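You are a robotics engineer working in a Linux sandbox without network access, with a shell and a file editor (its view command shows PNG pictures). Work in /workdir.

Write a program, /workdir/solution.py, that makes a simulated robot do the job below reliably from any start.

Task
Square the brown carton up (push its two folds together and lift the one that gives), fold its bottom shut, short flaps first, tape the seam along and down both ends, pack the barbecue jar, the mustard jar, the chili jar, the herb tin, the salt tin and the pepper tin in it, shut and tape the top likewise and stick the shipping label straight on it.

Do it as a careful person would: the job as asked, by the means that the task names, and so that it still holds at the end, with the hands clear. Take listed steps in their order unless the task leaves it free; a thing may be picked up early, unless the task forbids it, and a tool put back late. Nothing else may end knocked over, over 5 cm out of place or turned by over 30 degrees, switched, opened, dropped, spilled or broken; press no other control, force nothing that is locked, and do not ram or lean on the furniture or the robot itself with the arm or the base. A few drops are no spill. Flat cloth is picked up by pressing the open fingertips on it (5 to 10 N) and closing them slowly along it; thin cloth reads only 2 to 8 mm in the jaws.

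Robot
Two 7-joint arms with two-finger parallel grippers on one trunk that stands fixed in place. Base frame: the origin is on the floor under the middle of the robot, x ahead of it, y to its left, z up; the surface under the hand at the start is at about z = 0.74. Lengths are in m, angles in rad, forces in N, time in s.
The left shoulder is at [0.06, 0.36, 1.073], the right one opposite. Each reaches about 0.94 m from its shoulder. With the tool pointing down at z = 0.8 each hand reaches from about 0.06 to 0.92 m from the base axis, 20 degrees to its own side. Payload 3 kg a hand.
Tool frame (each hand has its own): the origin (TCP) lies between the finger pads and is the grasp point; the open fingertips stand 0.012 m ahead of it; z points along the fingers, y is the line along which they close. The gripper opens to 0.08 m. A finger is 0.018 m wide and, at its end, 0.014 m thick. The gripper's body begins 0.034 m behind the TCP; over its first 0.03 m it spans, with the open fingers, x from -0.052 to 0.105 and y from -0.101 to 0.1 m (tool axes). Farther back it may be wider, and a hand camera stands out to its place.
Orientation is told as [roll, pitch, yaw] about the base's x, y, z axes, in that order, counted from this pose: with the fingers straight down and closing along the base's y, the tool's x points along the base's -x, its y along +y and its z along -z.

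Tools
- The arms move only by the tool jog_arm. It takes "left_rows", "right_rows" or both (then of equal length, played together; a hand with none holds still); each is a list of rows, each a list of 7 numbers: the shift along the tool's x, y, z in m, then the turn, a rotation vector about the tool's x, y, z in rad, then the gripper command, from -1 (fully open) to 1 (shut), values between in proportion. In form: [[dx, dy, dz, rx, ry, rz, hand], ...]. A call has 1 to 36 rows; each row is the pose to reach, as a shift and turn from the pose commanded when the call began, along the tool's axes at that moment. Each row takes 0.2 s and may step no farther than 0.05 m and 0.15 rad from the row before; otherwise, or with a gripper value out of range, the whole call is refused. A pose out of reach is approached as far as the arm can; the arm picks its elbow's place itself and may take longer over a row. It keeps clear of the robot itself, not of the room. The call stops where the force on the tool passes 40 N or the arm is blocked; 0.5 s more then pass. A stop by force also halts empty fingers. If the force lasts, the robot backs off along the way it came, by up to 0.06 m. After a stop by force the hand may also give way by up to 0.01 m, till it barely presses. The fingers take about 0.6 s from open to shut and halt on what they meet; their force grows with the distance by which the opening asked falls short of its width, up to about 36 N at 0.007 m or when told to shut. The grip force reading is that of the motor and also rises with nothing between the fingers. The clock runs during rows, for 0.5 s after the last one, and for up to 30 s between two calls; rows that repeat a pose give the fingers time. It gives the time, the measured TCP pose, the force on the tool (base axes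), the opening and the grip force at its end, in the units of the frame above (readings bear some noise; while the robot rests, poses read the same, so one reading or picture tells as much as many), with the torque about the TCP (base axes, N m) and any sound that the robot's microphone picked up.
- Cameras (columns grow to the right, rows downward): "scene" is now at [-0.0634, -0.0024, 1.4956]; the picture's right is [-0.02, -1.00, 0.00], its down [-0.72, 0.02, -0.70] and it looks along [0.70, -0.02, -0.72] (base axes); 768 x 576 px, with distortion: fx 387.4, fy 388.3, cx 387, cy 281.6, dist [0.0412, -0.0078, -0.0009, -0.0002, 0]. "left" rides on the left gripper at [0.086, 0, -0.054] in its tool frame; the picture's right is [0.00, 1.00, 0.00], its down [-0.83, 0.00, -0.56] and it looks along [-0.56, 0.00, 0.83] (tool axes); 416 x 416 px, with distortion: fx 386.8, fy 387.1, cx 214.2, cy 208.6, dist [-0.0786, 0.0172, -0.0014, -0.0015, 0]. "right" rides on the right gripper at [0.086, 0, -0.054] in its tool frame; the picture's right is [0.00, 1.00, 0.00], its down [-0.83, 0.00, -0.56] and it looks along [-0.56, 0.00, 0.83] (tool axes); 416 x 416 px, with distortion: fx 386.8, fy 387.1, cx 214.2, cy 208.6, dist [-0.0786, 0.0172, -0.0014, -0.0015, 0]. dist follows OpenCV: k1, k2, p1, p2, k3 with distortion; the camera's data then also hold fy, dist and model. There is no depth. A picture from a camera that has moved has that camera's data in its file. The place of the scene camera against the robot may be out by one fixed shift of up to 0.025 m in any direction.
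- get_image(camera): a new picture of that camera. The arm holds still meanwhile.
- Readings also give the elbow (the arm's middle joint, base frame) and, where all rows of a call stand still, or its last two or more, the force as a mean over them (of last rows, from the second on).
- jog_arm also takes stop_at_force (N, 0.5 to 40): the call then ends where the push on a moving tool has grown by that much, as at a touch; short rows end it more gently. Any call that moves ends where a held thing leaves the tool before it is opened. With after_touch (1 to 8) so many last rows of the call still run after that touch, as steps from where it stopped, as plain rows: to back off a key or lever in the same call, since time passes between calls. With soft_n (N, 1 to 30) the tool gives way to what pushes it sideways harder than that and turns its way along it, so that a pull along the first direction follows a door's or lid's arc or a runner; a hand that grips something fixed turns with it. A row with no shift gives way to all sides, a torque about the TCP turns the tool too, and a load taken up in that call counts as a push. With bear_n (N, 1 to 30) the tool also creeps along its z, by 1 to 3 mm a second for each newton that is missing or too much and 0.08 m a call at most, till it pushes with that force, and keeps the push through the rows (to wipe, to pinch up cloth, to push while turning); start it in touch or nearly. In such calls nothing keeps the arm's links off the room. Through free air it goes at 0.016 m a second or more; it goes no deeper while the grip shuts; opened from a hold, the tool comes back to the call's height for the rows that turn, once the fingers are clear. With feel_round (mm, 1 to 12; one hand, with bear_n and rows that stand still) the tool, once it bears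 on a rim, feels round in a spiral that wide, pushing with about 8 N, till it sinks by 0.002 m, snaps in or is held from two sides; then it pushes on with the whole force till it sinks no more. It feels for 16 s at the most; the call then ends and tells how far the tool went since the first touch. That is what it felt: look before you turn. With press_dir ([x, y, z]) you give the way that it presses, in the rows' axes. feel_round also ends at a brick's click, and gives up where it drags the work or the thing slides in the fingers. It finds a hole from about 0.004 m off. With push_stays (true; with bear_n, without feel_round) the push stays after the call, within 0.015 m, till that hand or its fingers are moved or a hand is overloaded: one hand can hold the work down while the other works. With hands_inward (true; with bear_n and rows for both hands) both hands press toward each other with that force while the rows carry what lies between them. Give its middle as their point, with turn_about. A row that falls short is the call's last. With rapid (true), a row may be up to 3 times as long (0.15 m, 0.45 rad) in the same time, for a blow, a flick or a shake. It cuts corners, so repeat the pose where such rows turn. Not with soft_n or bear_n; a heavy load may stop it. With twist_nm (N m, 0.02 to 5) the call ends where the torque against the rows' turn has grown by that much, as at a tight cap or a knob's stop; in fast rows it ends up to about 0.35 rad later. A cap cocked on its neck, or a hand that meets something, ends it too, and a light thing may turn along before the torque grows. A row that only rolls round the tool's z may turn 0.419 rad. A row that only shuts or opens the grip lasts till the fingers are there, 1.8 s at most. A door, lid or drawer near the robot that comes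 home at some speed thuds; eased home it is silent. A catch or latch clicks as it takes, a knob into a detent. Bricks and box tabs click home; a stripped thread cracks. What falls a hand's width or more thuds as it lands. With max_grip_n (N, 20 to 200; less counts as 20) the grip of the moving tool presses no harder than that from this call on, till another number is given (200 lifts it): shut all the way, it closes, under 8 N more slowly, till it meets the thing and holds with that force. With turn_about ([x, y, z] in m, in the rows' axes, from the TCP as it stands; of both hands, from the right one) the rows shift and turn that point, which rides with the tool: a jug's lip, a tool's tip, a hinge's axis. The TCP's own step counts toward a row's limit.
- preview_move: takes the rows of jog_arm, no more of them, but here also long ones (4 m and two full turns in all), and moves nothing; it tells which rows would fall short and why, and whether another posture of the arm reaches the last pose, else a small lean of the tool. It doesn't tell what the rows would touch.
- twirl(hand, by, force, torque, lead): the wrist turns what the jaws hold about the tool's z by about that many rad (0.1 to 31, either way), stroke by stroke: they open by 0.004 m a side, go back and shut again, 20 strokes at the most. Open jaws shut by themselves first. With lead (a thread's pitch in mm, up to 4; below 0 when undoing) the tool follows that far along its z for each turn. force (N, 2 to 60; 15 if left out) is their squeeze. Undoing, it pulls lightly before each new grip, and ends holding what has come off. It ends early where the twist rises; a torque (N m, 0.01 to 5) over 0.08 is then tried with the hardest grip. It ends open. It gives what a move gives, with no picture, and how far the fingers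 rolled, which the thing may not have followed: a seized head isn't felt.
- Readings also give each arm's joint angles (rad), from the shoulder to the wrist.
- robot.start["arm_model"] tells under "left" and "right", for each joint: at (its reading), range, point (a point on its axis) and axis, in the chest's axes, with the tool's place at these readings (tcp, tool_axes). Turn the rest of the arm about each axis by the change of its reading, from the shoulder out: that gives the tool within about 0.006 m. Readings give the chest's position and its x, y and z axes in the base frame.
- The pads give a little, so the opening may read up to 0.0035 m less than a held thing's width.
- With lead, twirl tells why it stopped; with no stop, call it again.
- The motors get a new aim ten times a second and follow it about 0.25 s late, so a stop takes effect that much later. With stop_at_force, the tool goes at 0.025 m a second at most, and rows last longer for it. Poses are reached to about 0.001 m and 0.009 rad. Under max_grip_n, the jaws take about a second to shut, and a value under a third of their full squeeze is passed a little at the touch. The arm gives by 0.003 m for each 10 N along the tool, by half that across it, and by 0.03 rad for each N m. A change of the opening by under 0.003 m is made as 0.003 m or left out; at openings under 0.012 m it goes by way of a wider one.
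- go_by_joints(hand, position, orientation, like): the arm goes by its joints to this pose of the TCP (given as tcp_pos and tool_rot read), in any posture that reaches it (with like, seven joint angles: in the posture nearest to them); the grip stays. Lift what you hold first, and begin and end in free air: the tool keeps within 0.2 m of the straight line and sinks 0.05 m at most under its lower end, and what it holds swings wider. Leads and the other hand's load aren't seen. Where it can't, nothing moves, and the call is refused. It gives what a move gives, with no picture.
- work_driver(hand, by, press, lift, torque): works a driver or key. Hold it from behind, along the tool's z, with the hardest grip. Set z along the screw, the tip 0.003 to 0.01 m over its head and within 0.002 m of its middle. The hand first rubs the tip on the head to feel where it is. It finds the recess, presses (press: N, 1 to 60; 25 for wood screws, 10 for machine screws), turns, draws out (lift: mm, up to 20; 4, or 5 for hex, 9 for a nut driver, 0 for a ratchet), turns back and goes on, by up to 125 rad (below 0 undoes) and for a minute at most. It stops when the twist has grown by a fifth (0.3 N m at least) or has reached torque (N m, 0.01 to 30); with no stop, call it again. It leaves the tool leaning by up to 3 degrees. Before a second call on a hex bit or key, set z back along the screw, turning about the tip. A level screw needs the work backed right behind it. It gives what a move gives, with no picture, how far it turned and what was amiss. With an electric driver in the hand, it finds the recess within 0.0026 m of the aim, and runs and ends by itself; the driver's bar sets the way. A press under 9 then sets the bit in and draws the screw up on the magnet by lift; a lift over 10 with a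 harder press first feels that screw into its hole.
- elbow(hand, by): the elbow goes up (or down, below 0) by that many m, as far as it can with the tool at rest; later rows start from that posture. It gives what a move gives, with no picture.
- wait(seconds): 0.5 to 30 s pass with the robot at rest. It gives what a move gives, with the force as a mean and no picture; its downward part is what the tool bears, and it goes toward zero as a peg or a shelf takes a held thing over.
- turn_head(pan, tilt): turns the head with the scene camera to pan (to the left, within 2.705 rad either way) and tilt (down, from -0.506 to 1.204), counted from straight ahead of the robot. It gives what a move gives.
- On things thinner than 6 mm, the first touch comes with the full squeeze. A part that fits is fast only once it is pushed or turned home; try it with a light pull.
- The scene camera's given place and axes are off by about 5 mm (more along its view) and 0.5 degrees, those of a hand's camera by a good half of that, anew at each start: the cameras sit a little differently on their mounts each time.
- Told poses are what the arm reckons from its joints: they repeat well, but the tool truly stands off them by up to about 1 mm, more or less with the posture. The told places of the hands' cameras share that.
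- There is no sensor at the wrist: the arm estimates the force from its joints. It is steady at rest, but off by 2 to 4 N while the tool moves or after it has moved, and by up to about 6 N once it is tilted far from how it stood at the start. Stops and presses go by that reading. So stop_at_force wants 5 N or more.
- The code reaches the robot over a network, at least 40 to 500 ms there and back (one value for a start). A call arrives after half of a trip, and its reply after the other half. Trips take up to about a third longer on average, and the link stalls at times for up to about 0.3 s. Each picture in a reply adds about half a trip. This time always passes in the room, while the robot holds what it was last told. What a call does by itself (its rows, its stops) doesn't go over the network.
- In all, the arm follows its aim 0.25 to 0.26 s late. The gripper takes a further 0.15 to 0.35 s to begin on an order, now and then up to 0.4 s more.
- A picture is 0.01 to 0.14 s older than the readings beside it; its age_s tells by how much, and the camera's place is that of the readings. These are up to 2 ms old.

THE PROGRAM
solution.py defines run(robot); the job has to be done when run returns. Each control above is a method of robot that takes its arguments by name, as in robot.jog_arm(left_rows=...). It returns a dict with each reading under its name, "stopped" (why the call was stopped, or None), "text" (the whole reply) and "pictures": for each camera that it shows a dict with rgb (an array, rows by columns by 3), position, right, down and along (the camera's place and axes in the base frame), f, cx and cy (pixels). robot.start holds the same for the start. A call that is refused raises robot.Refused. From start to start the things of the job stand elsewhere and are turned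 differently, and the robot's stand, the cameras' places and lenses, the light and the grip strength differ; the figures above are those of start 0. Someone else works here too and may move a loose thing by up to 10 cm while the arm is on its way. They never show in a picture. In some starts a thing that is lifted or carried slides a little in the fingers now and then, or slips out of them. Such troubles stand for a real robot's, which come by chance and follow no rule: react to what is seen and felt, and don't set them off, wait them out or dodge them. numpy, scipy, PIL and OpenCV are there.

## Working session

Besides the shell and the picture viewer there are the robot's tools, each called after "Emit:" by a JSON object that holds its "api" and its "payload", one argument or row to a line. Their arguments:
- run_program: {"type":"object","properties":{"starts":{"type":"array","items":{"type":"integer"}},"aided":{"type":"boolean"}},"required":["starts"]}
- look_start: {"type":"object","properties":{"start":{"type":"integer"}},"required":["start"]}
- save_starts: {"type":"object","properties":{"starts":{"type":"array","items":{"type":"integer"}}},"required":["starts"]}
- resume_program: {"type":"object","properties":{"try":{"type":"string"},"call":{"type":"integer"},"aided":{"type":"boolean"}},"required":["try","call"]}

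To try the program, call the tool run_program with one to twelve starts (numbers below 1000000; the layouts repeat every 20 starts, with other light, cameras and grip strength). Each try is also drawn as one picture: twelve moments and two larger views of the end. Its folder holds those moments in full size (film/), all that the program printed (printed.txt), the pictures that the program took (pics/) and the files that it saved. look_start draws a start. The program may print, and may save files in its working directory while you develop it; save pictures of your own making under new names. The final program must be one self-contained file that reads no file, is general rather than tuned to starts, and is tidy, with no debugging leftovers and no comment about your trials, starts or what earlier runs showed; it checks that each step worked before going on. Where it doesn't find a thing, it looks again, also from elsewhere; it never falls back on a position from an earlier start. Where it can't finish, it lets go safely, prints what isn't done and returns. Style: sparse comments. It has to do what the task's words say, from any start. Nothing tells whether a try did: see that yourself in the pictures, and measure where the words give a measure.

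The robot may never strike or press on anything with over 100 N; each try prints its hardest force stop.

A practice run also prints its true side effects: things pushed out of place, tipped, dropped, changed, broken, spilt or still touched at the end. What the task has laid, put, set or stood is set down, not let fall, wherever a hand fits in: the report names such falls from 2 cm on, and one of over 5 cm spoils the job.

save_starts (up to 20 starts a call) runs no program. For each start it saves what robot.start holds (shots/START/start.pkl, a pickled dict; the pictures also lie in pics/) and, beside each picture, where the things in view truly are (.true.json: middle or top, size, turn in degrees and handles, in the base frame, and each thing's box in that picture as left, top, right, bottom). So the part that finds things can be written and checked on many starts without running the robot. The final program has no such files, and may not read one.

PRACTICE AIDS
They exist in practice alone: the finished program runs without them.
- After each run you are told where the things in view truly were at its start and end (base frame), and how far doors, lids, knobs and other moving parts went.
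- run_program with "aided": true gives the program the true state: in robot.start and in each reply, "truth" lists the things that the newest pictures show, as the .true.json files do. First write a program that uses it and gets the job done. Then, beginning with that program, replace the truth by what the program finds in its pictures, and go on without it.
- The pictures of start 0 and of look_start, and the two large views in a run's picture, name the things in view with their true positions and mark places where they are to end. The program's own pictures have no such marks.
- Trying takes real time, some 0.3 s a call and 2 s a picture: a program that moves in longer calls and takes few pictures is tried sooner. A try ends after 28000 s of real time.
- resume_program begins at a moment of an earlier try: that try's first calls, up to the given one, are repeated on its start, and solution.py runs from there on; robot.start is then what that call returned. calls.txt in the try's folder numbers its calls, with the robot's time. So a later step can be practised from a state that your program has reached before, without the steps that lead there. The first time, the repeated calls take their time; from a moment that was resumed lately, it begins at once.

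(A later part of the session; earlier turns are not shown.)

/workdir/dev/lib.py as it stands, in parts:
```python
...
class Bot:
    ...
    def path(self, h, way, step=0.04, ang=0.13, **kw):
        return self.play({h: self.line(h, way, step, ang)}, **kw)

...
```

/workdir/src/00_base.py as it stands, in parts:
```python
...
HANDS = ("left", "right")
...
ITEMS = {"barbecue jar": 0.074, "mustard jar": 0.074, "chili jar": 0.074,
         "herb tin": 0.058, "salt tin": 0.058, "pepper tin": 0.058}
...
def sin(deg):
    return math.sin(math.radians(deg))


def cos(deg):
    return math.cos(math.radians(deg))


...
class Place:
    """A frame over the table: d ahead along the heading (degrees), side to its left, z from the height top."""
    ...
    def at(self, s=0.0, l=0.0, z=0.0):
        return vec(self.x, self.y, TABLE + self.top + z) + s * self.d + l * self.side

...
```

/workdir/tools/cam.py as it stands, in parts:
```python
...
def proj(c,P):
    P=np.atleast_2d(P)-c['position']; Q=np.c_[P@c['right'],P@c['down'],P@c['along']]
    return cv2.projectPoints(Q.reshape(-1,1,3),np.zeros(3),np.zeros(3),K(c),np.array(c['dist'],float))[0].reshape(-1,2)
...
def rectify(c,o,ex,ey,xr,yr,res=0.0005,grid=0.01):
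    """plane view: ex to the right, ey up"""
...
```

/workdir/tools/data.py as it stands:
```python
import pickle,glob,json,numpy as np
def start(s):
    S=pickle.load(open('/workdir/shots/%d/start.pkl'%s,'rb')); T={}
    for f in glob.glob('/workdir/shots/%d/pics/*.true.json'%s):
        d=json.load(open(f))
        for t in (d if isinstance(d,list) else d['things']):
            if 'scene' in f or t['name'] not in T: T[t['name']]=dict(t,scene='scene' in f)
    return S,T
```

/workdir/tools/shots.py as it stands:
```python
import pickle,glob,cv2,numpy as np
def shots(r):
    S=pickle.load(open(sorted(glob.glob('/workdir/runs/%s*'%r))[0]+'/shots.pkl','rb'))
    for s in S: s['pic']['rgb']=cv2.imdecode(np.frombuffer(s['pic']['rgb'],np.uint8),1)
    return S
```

View /workdir/v/a.png

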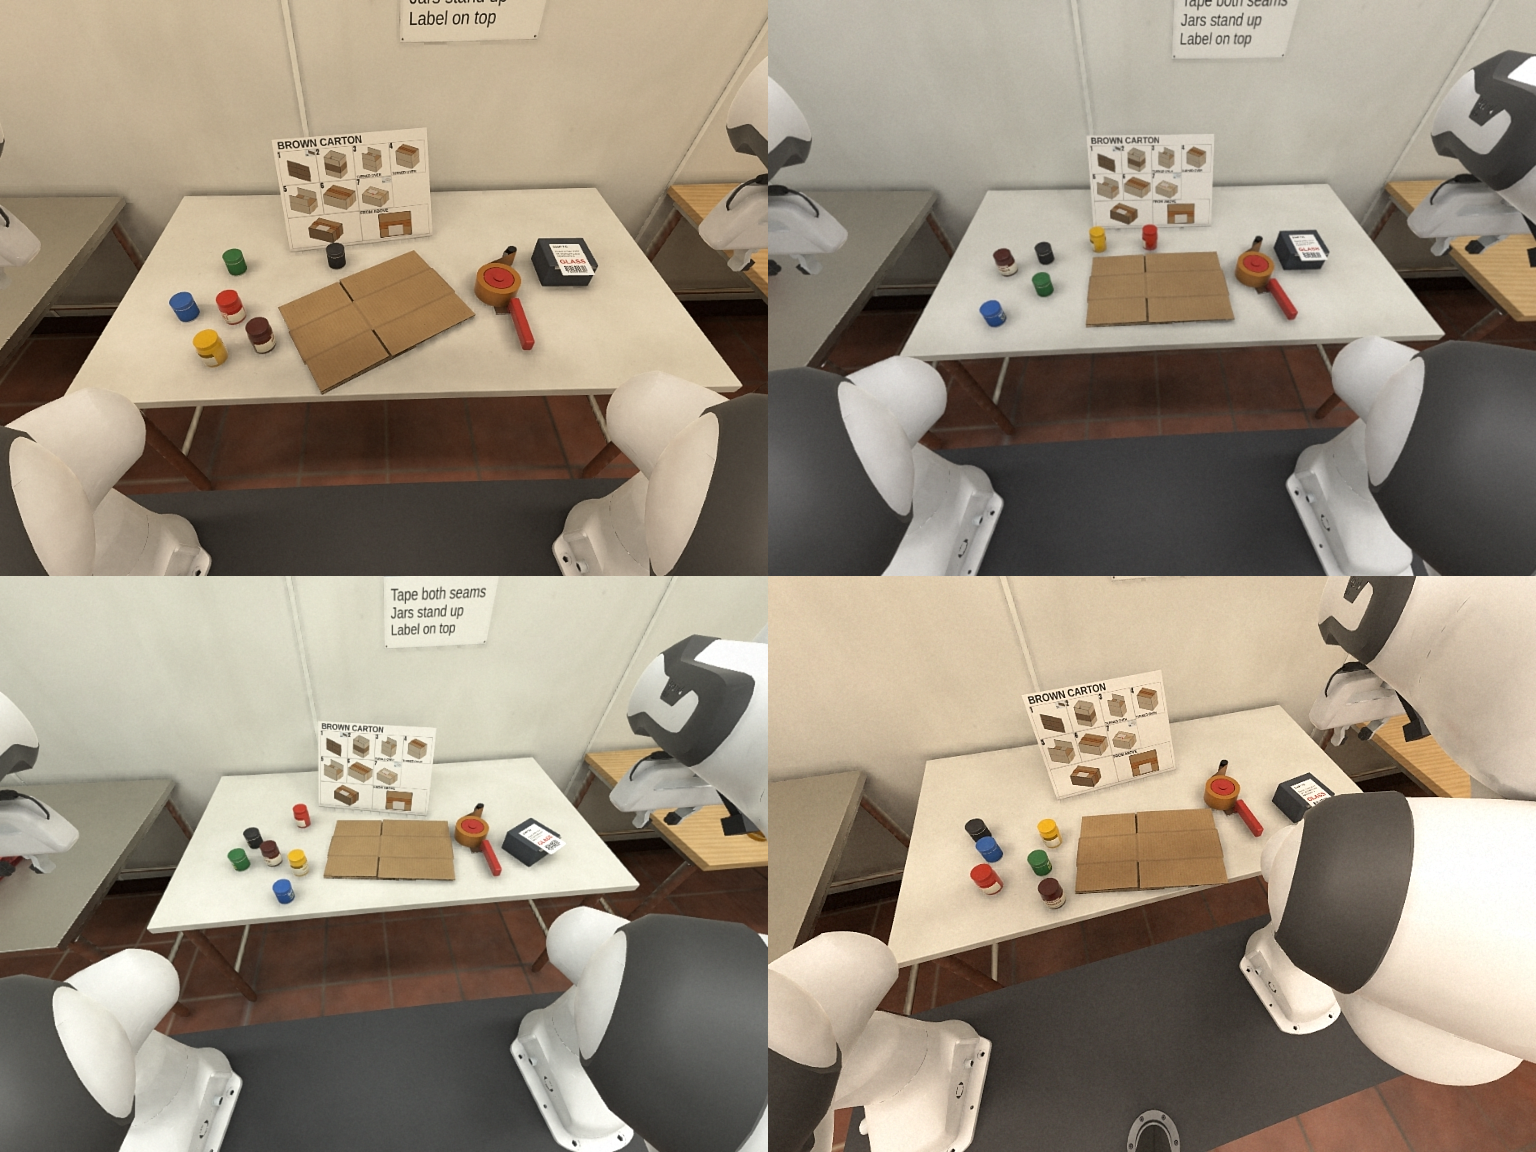

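```bash
cd /workdir && cat > /tmp/m.py <<'E'
import sys; sys.path.insert(0,'tools')
from shots import *
from PIL import Image
S=shots('053_start4')
idx=[2,3,10,11,14,15,16,17,18,22,24,26,29,44,48,50,52,56,59,60]
ims=[cv2.putText(cv2.resize(S[i]['pic']['rgb'],(312,312),interpolation=cv2.INTER_AREA),str(i),(5,20),0,0.7,(255,0,0),2) for i in idx]
Image.fromarray(np.vstack([np.hstack(ims[k:k+5]) for k in range(0,20,5)])).save('v/a.png')
for t in S[14]['truth']: print({k:v for k,v in t.items() if k not in('box','handles')})
E
python3 /tmp/m.py | cut -c1-210
```

```text
{'name': 'brown carton', 'centre': [0.54, 0.051, 0.876], 'size': [0.24, 0.101, 0.004], 'yaw': -159.0, 'tilt': 90, 'foot_top_z': [0.826, 0.927]}
{'name': 'barbecue jar', 'centre': [0.671, 0.405, 0.777], 'size': [0.052, 0.052, 0.074], 'yaw': -100.0, 'tilt': 0, 'foot_top_z': [0.74, 0.814]}
{'name': 'brown carton inside', 'top': [0.571, -0.03, 0.921], 'size': [0.228, 0.158], 'yaw': -159.0}
{'name': 'mustard jar', 'centre': [0.76, 0.23, 0.777], 'size': [0.052, 0.052, 0.074], 'yaw': 108.0, 'tilt': 0, 'foot_top_z': [0.74, 0.814]}
{'name': 'chili jar', 'centre': [0.801, 0.35, 0.777], 'size': [0.052, 0.052, 0.074], 'yaw': 101.0, 'tilt': 0, 'foot_top_z': [0.74, 0.814]}
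{'name': 'herb tin', 'centre': [0.58, 0.381, 0.769], 'size': [0.05, 0.05, 0.058], 'yaw': 165.0, 'tilt': 0, 'foot_top_z': [0.74, 0.798]}
{'name': 'salt tin', 'centre': [0.483, 0.392, 0.769], 'size': [0.05, 0.05, 0.058], 'yaw': 5.0, 'tilt': 0, 'foot_top_z': [0.74, 0.798]}
{'name': 'pepper tin', 'centre': [0.716, 0.299, 0.769], 'size': [0.05, 0.05, 0.058], 'yaw': 125.0, 'tilt': 0, 'foot_top_z': [0.74, 0.798]}
{'name': 'shipping label', 'centre': [0.66, -0.51, 0.815], 'size': [0.076, 0.114, 0.0], 'yaw': -90.0, 'tilt': 0, 'foot_top_z': [0.814, 0.816]}
{'name': 'brown carton back bottom flap', 'centre': [0.614, -0.146, 0.949], 'moves': 'turns', 'axis': [-0.93, -0.36, 0.0], 'pivot': [0.601, -0.112, 0.927], 'now': -59.3, 'shut_open': [90.0, 0.0]}
{'name': 'brown carton front bottom flap', 'centre': [0.526, 0.085, 0.949], 'moves': 'turns', 'axis': [0.93, 0.36, 0.0], 'pivot': [0.54, 0.051, 0.927], 'now': -59.1, 'shut_open': [90.0, 0.0]}
{'name': 'brown carton right bottom flap', 'centre': [0.493, -0.061, 0.942], 'moves': 'turns', 'axis': [-0.35, 0.94, 0.0], 'pivot': [0.456, -0.074, 0.923], 'now': 64.7, 'shut_open': [90.0, 0.0]}
{'name': 'brown carton left bottom flap', 'centre': [0.647, 0.0, 0.942], 'moves': 'turns', 'axis': [0.35, -0.94, 0.0], 'pivot': [0.684, 0.013, 0.923], 'now': 65.0, 'shut_open': [90.0, 0.0]}
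{'name': 'brown carton back wall', 'centre': [0.601, -0.112, 0.876], 'moves': 'turns', 'axis': [0.0, 0.0, 1.0], 'pivot': [0.488, -0.153, 0.876], 'now': 90.7, 'shut_open': [90.0, 0.0]}
{'name': 'brown carton right wall', 'centre': [0.457, -0.075, 0.876], 'moves': 'turns', 'axis': [0.0, 0.0, 1.0], 'pivot': [0.428, 0.006, 0.876], 'now': 89.3, 'shut_open': [90.0, 0.0]}
{'name': 'brown carton left wall', 'centre': [0.684, 0.013, 0.876], 'moves': 'turns', 'axis': [0.0, 0.0, 1.0], 'pivot': [0.712, -0.067, 0.876], 'now': 89.3, 'shut_open': [90.0, 0.0]}
```

View /workdir/v/a.png

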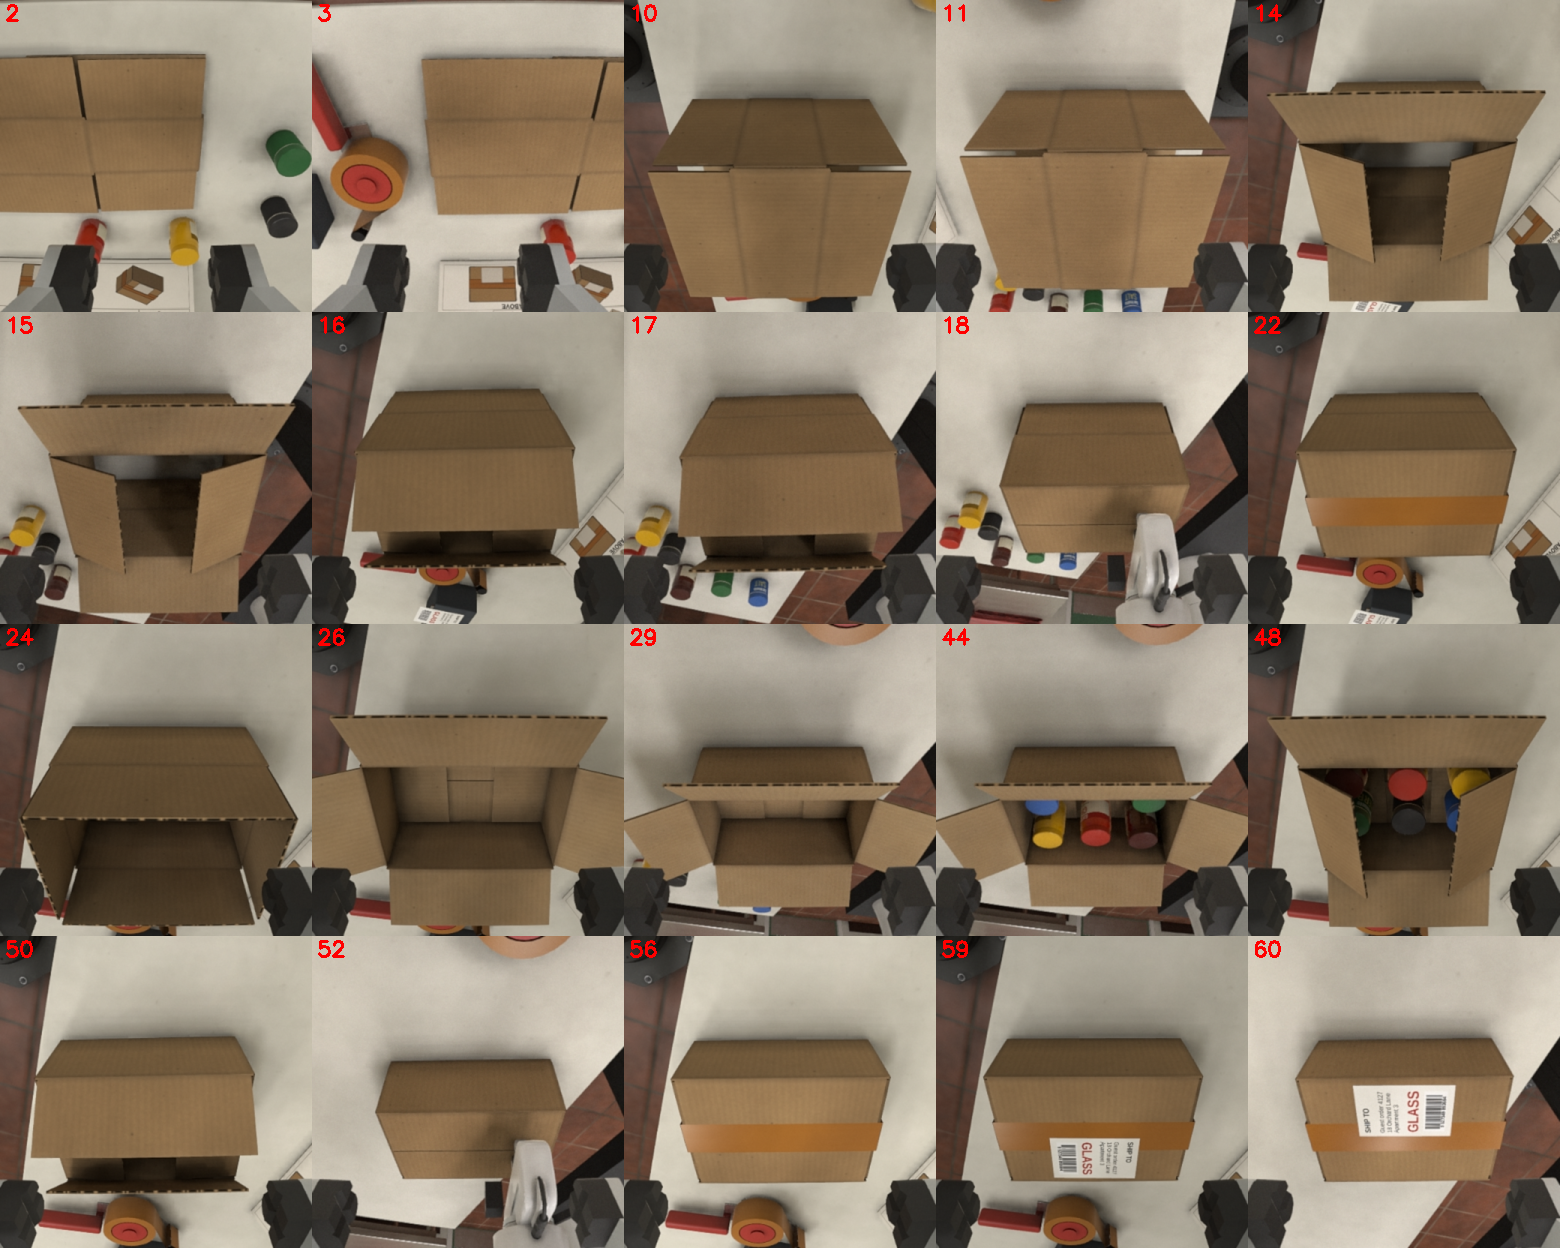

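```bash
cd /workdir && cat > /tmp/m.py <<'E'
import sys; sys.path.insert(0,'tools')
from shots import *
from PIL import Image
ims=[]
for r in ['053_start4','053_start6']:
    S=shots(r)
    pick=[s for s in S if s.get('what')=='item' and s['guess'][2]==0][-6:]+[s for s in S if s.get('what')=='item' and s['guess'][2]>0][-1:]+[s for s in S if s.get('what')=='gun'][-1:]+[s for s in S if s.get('what')=='label']+[s for s in S if s.get('what')=='tails'][-1:]
    ims+=[cv2.resize(s['pic']['rgb'],(312,312),interpolation=cv2.INTER_AREA) for s in pick]
Image.fromarray(np.vstack([np.hstack(ims[k:k+5]) for k in range(0,20,5)])).save('v/a.png')
E
python3 /tmp/m.py | cut -c1-210
```

```text
(no output)
```

View /workdir/v/a.png

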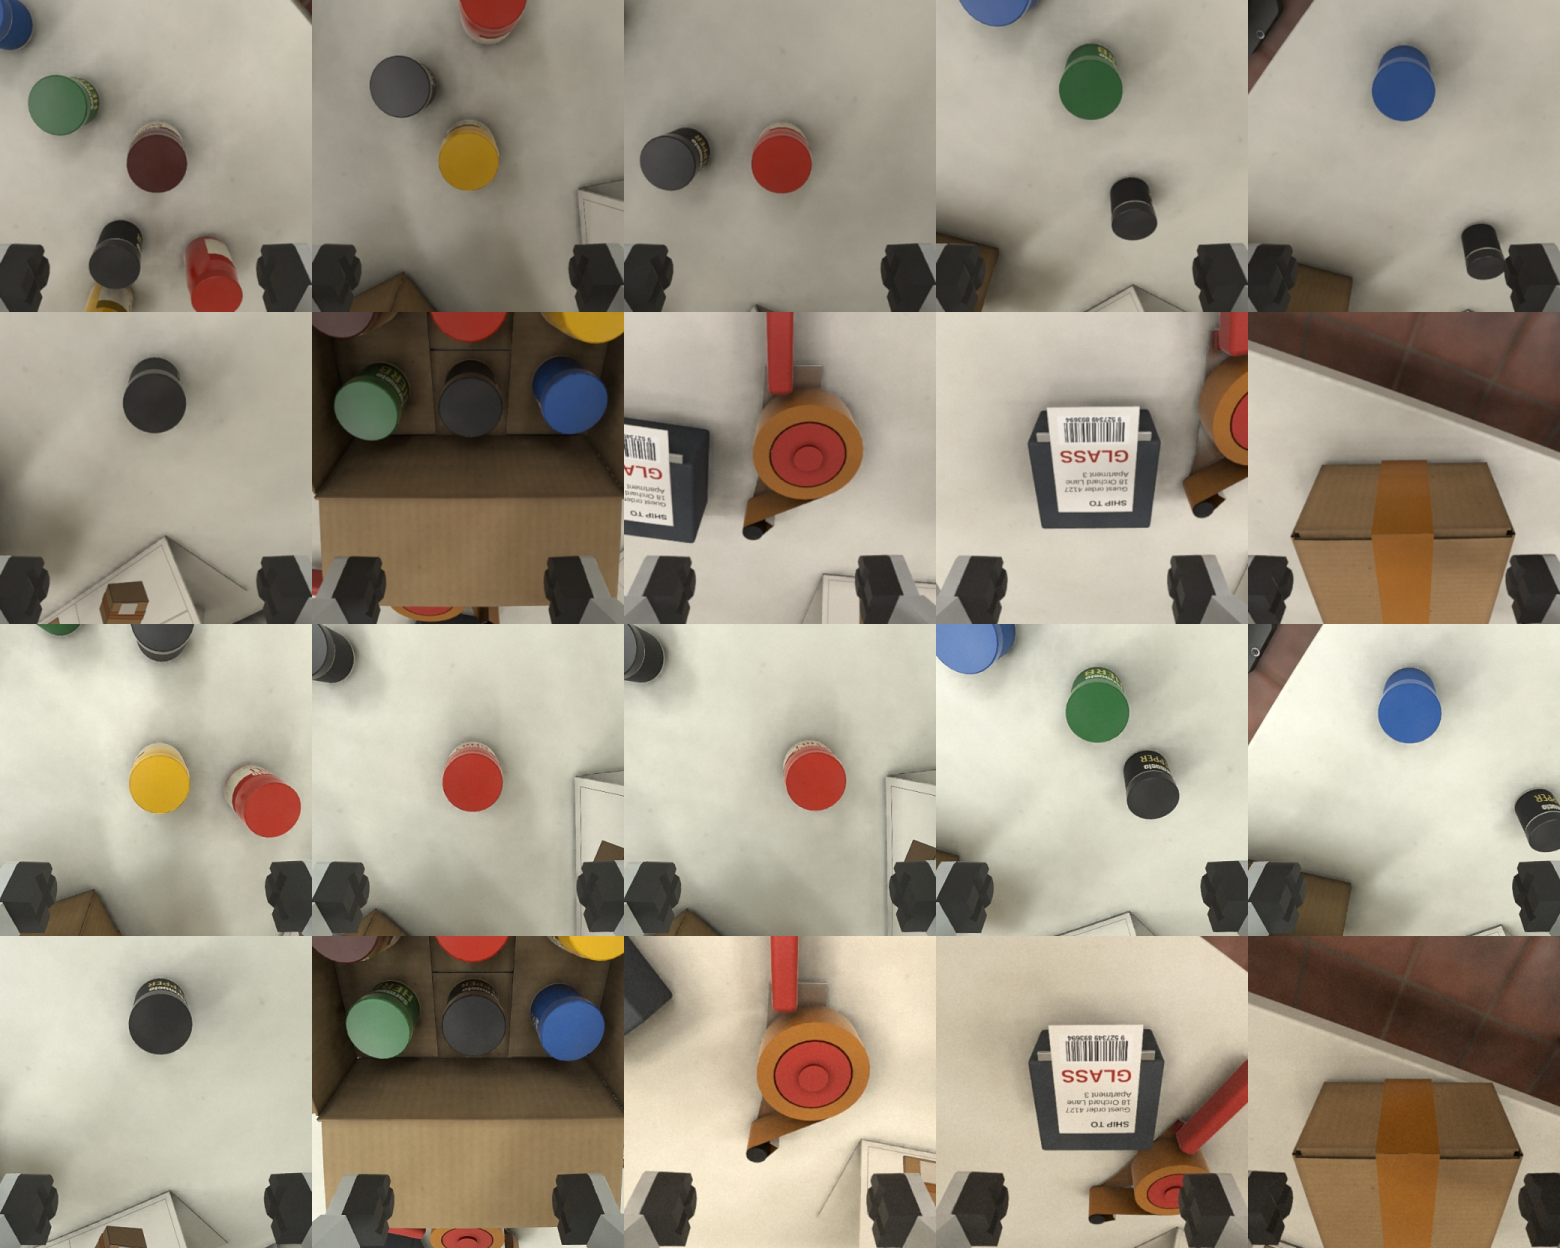

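```bash
cd /workdir && cat > tools/vis.py <<'E'
"""offline helpers: the program's namespace and true models"""
import sys,glob,pickle; sys.path.insert(0,'/workdir/tools')
from shots import *
from data import start
from PIL import Image
exec(''.join(open(f).read() for f in sorted(glob.glob('/workdir/src/[0-9]*.py')) if 'dev' not in f and '90_' not in f))
np.set_printoptions(precision=3,suppress=True,linewidth=200)
def T(s): return {t['name']:t for t in s['truth'] or []}
def grid(ims,n=5,size=312,out='v/a.png'):
    ims=[cv2.resize(i,(size,int(size*i.shape[0]/i.shape[1])),interpolation=cv2.INTER_AREA) for i in ims]
    ims+=[np.zeros_like(ims[0])]*(-len(ims)%n)
    Image.fromarray(np.vstack([np.hstack(ims[k:k+n]) for k in range(0,len(ims),n)])).save('/workdir/'+out)
E
cat > /tmp/m.py <<'E'
import sys; sys.path.insert(0,'tools')
from vis import *
import cam
from collections import defaultdict
D=defaultdict(list)
def white(rgb):
    p=rgb.reshape(-1,3).astype(float); b=p.sum(1); lo,hi=np.percentile(b,[82,97]); return np.median(p[(b>=lo)&(b<=hi)],0)
for r in ['053_start0','053_start4','053_start6','053_start9','047_start11']:
    S=shots(r); W={}
    for s in S:
        c=s['pic']; W.setdefault(s['cam'],white(c['rgb']))
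        if s['cam']=='scene': continue
        im=cv2.GaussianBlur(c['rgb'].astype(np.float32),(0,0),0.8)/W[s['cam']]+0.01
        def add(n,P):
            uv=cam.proj({k:np.array(v) for k,v in c.items()},P); ok=(uv>3).all(1)&(uv[:,0]<412)&(uv[:,1]<320); uv=uv[ok].astype(int)
            if len(uv): p=im[uv[:,1],uv[:,0]]; D[n].append(np.c_[np.log(p[:,0]/p[:,1]),np.log(p[:,2]/p[:,1]),p.max(1)])
        t=T(s); rnd=np.random.uniform(-1,1,(60,3))
        if s.get('what')=='item':
            for n in ITEMS:
                if n in t and (s['guess'][2]==0 and t[n]['foot_top_z'][0]<0.741 or n==s['guess'][0]): add(n,np.r_[t[n]['centre'][:2],t[n]['foot_top_z'][1]]+rnd*[.011,.011,0])
        if s.get('what')=='box' and 'brown carton inside' in t and s['guess'][2][0]>=48:
            k,top,_=s['guess']; b=Place(*t['brown carton inside']['top'][:2],k[2],top); sg=1 if s['cam']=='left' else -1
            add('wall',np.array([b.at(a*.1,sg*.088,-top/2+z*top*.45) for a,_,z in rnd]))
        if s.get('what')=='flat' and 'brown carton inside' in t:
            f=Place(*s['guess']); add('flat',np.array([f.at(a*.08,l*.15,.01) for a,l,z in rnd]))
        if s.get('what')=='tails':
            b=Place(*s['guess'][0],s['guess'][1]); add('tape',np.array([b.at(a*.11,l*.01,0) for a,l,z in rnd]))
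            add('top',np.array([b.at(a*.11,.05+l*.01,0) for a,l,z in rnd]))
        if s.get('what')=='gun' and s['guess']:
            g=Place(*s['guess']); add('hub',np.array([g.at(.089+a*.015,.03+l*.015,.058) for a,l,z in rnd])); add('handle',np.array([g.at(-.02+a*.02,l*.004,.046) for a,l,z in rnd]))
            add('roll',np.array([g.at(.089+.045*cos(a*180),.03+.045*sin(a*180),.055) for a,l,z in rnd]))
        if s.get('what')=='label':
            g=Place(*t['shipping label']['centre'][:2],t['shipping label']['yaw']+90); add('feeder',np.array([g.at(.03+a*.03,np.sign(l)*.048,.075) for a,l,z in rnd])); add('label',np.array([g.at(a*.05,np.sign(l)*.033,.075) for a,l,z in rnd]))
        if s.get('what')=='item' and s['guess'][2]==0:
            p=im[20:300:9,20:400:9].reshape(-1,3); D['any'].append(np.c_[np.log(p[:,0]/p[:,1]),np.log(p[:,2]/p[:,1]),p.max(1)])
        if s.get('what')=='tails' and s['cam']=='right':
            p=im[5:40:5,250:400:9].reshape(-1,3); D['floor'].append(np.c_[np.log(p[:,0]/p[:,1]),np.log(p[:,2]/p[:,1]),p.max(1)])
    print(r,W)
for n,d in D.items():
    d=np.vstack(d); q=np.percentile(d,[3,15,50,85,97],axis=0).round(2); print('%-13s'%n,'u',q[:,0],'v',q[:,1],'b',q[:,2])
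E
python3 /tmp/m.py | cut -c1-210
```

```text
053_start0 {'scene': array([215., 197., 168.]), 'right': array([225., 210., 184.]), 'left': array([253., 221., 184.])}
053_start4 {'scene': array([202., 197., 186.]), 'right': array([190., 183., 169.]), 'left': array([194., 187., 171.])}
053_start6 {'scene': array([233., 231., 214.]), 'right': array([230., 217., 191.]), 'left': array([219., 217., 198.])}
053_start9 {'scene': array([240., 222., 196.]), 'right': array([237., 226., 200.]), 'left': array([194., 181., 158.])}
047_start11 {'scene': array([214., 209., 192.]), 'right': array([212., 212., 193.]), 'left': array([209., 202., 181.])}
flat          u [0.18 0.19 0.2  0.21 0.22] v [-0.31 -0.3  -0.29 -0.28 -0.27] b [0.61 0.66 0.73 0.8  0.86]
barbecue jar  u [0.19 0.25 0.46 0.53 0.58] v [-0.12 -0.1  -0.06  0.02  0.04] b [0.33 0.35 0.4  0.46 0.6 ]
chili jar     u [1.   1.04 1.08 1.13 1.18] v [-0.32 -0.27 -0.22 -0.18 -0.15] b [0.68 0.72 0.8  0.88 0.94]
herb tin      u [-0.61 -0.59 -0.52 -0.36 -0.3 ] v [-0.46 -0.45 -0.38 -0.24 -0.19] b [0.45 0.47 0.54 0.59 0.7 ]
any           u [-0.2  -0.01  0.    0.1   0.28] v [-0.35 -0.08 -0.    0.01  0.02] b [0.37 0.7  0.92 1.06 1.19]
pepper tin    u [-0.02 -0.01  0.01  0.03  0.04] v [-0.    0.01  0.03  0.05  0.07] b [0.24 0.25 0.27 0.33 0.41]
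wall          u [0.19 0.2  0.22 0.23 0.24] v [-0.36 -0.35 -0.33 -0.3  -0.28] b [0.42 0.48 0.54 0.6  0.7 ]
hub           u [0.92 0.94 0.96 1.01 1.22] v [-0.18 -0.11 -0.09 -0.07 -0.06] b [0.5  0.6  0.7  0.77 0.79]
handle        u [0.88 0.91 0.95 0.97 0.99] v [-0.09 -0.08 -0.06 -0.05 -0.03] b [0.7  0.75 0.79 0.83 0.86]
roll          u [0.38 0.39 0.39 0.4  0.41] v [-0.72 -0.7  -0.67 -0.64 -0.59] b [0.65 0.68 0.73 0.77 0.8 ]
tape          u [0.32 0.33 0.4  0.42 0.43] v [-0.81 -0.76 -0.69 -0.46 -0.41] b [0.62 0.63 0.76 0.81 0.85]
top           u [0.19 0.2  0.2  0.21 0.22] v [-0.31 -0.3  -0.29 -0.29 -0.28] b [0.56 0.62 0.69 0.76 0.76]
floor         u [-0.    0.18  0.24  0.29  0.32] v [-0.12 -0.09 -0.05 -0.02  0.02] b [0.25 0.39 0.51 0.57 0.61]
mustard jar   u [0.22 0.23 0.23 0.24 0.25] v [-1.55 -1.48 -1.38 -1.3  -1.24] b [0.77 0.89 0.98 1.12 1.22]
salt tin      u [-0.49 -0.48 -0.45 -0.42 -0.23] v [0.39 0.55 0.56 0.58 0.59] b [0.61 0.71 0.81 0.9  0.98]
feeder        u [-0.08 -0.07 -0.06 -0.05 -0.04] v [0.08 0.09 0.1  0.11 0.12] b [0.31 0.31 0.33 0.38 0.39]
label         u [-0.02 -0.01 -0.    0.    0.02] v [0.02 0.02 0.03 0.04 0.05] b [0.97 1.01 1.07 1.2  1.32]
```

```bash
cd /workdir && cat > /tmp/m.py <<'E'
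import sys; sys.path.insert(0,'tools')
from vis import *
import cam
acc=[];fi=[]
for k in range(20):
    S,Tr=start(k); c={a:np.array(v) for a,v in S['pictures']['scene'].items()}
    t=Tr.get('leaflet')
    if t and t['scene']:
        P=Place(*t['centre'][:2],t['yaw']+90); up=Z*cos(30)+P.d*sin(30)
        if k<2: print(t)
        acc.append(np.array(cam.rectify(c,t['centre'],-P.side,up,(-.25,.25),(-.2,.2),0.001,0)))
    for h in HANDS: fi.append(S['pictures'][h]['rgb'])
    if k<6: print({a:S['pictures']['left'][a] for a in('f','cx','cy')},{a:S['pictures']['scene'][a] for a in('f','cx','cy','position')})
Image.fromarray(np.vstack([np.hstack(acc[:3]),np.hstack([cv2.resize(f[280:416,a:a+170],(500,400)) for f,a in((fi[0],0),(fi[0],246),(fi[3],0))])])).save('v/a.png')
E
python3 /tmp/m.py | cut -c1-210
```

```text
{'f': 386.8, 'cx': 214.2, 'cy': 208.6} {'f': 387.4, 'cx': 387.0, 'cy': 281.6, 'position': array([-0.063, -0.002,  1.496])}
{'f': 386.8, 'cx': 214.2, 'cy': 208.6} {'f': 310.6, 'cx': 387.0, 'cy': 281.6, 'position': array([-0.07 , -0.012,  1.487])}
{'f': 386.8, 'cx': 214.2, 'cy': 208.6} {'f': 286.8, 'cx': 387.0, 'cy': 281.6, 'position': array([-0.065,  0.009,  1.494])}
{'f': 386.8, 'cx': 214.2, 'cy': 208.6} {'f': 288.0, 'cx': 387.0, 'cy': 281.6, 'position': array([-0.067,  0.005,  1.491])}
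{'f': 386.8, 'cx': 214.2, 'cy': 208.6} {'f': 327.6, 'cx': 387.0, 'cy': 281.6, 'position': array([-0.065, -0.004,  1.493])}
{'f': 386.8, 'cx': 214.2, 'cy': 208.6} {'f': 285.3, 'cx': 387.0, 'cy': 281.6, 'position': array([-0.068, -0.01 ,  1.49 ])}
```

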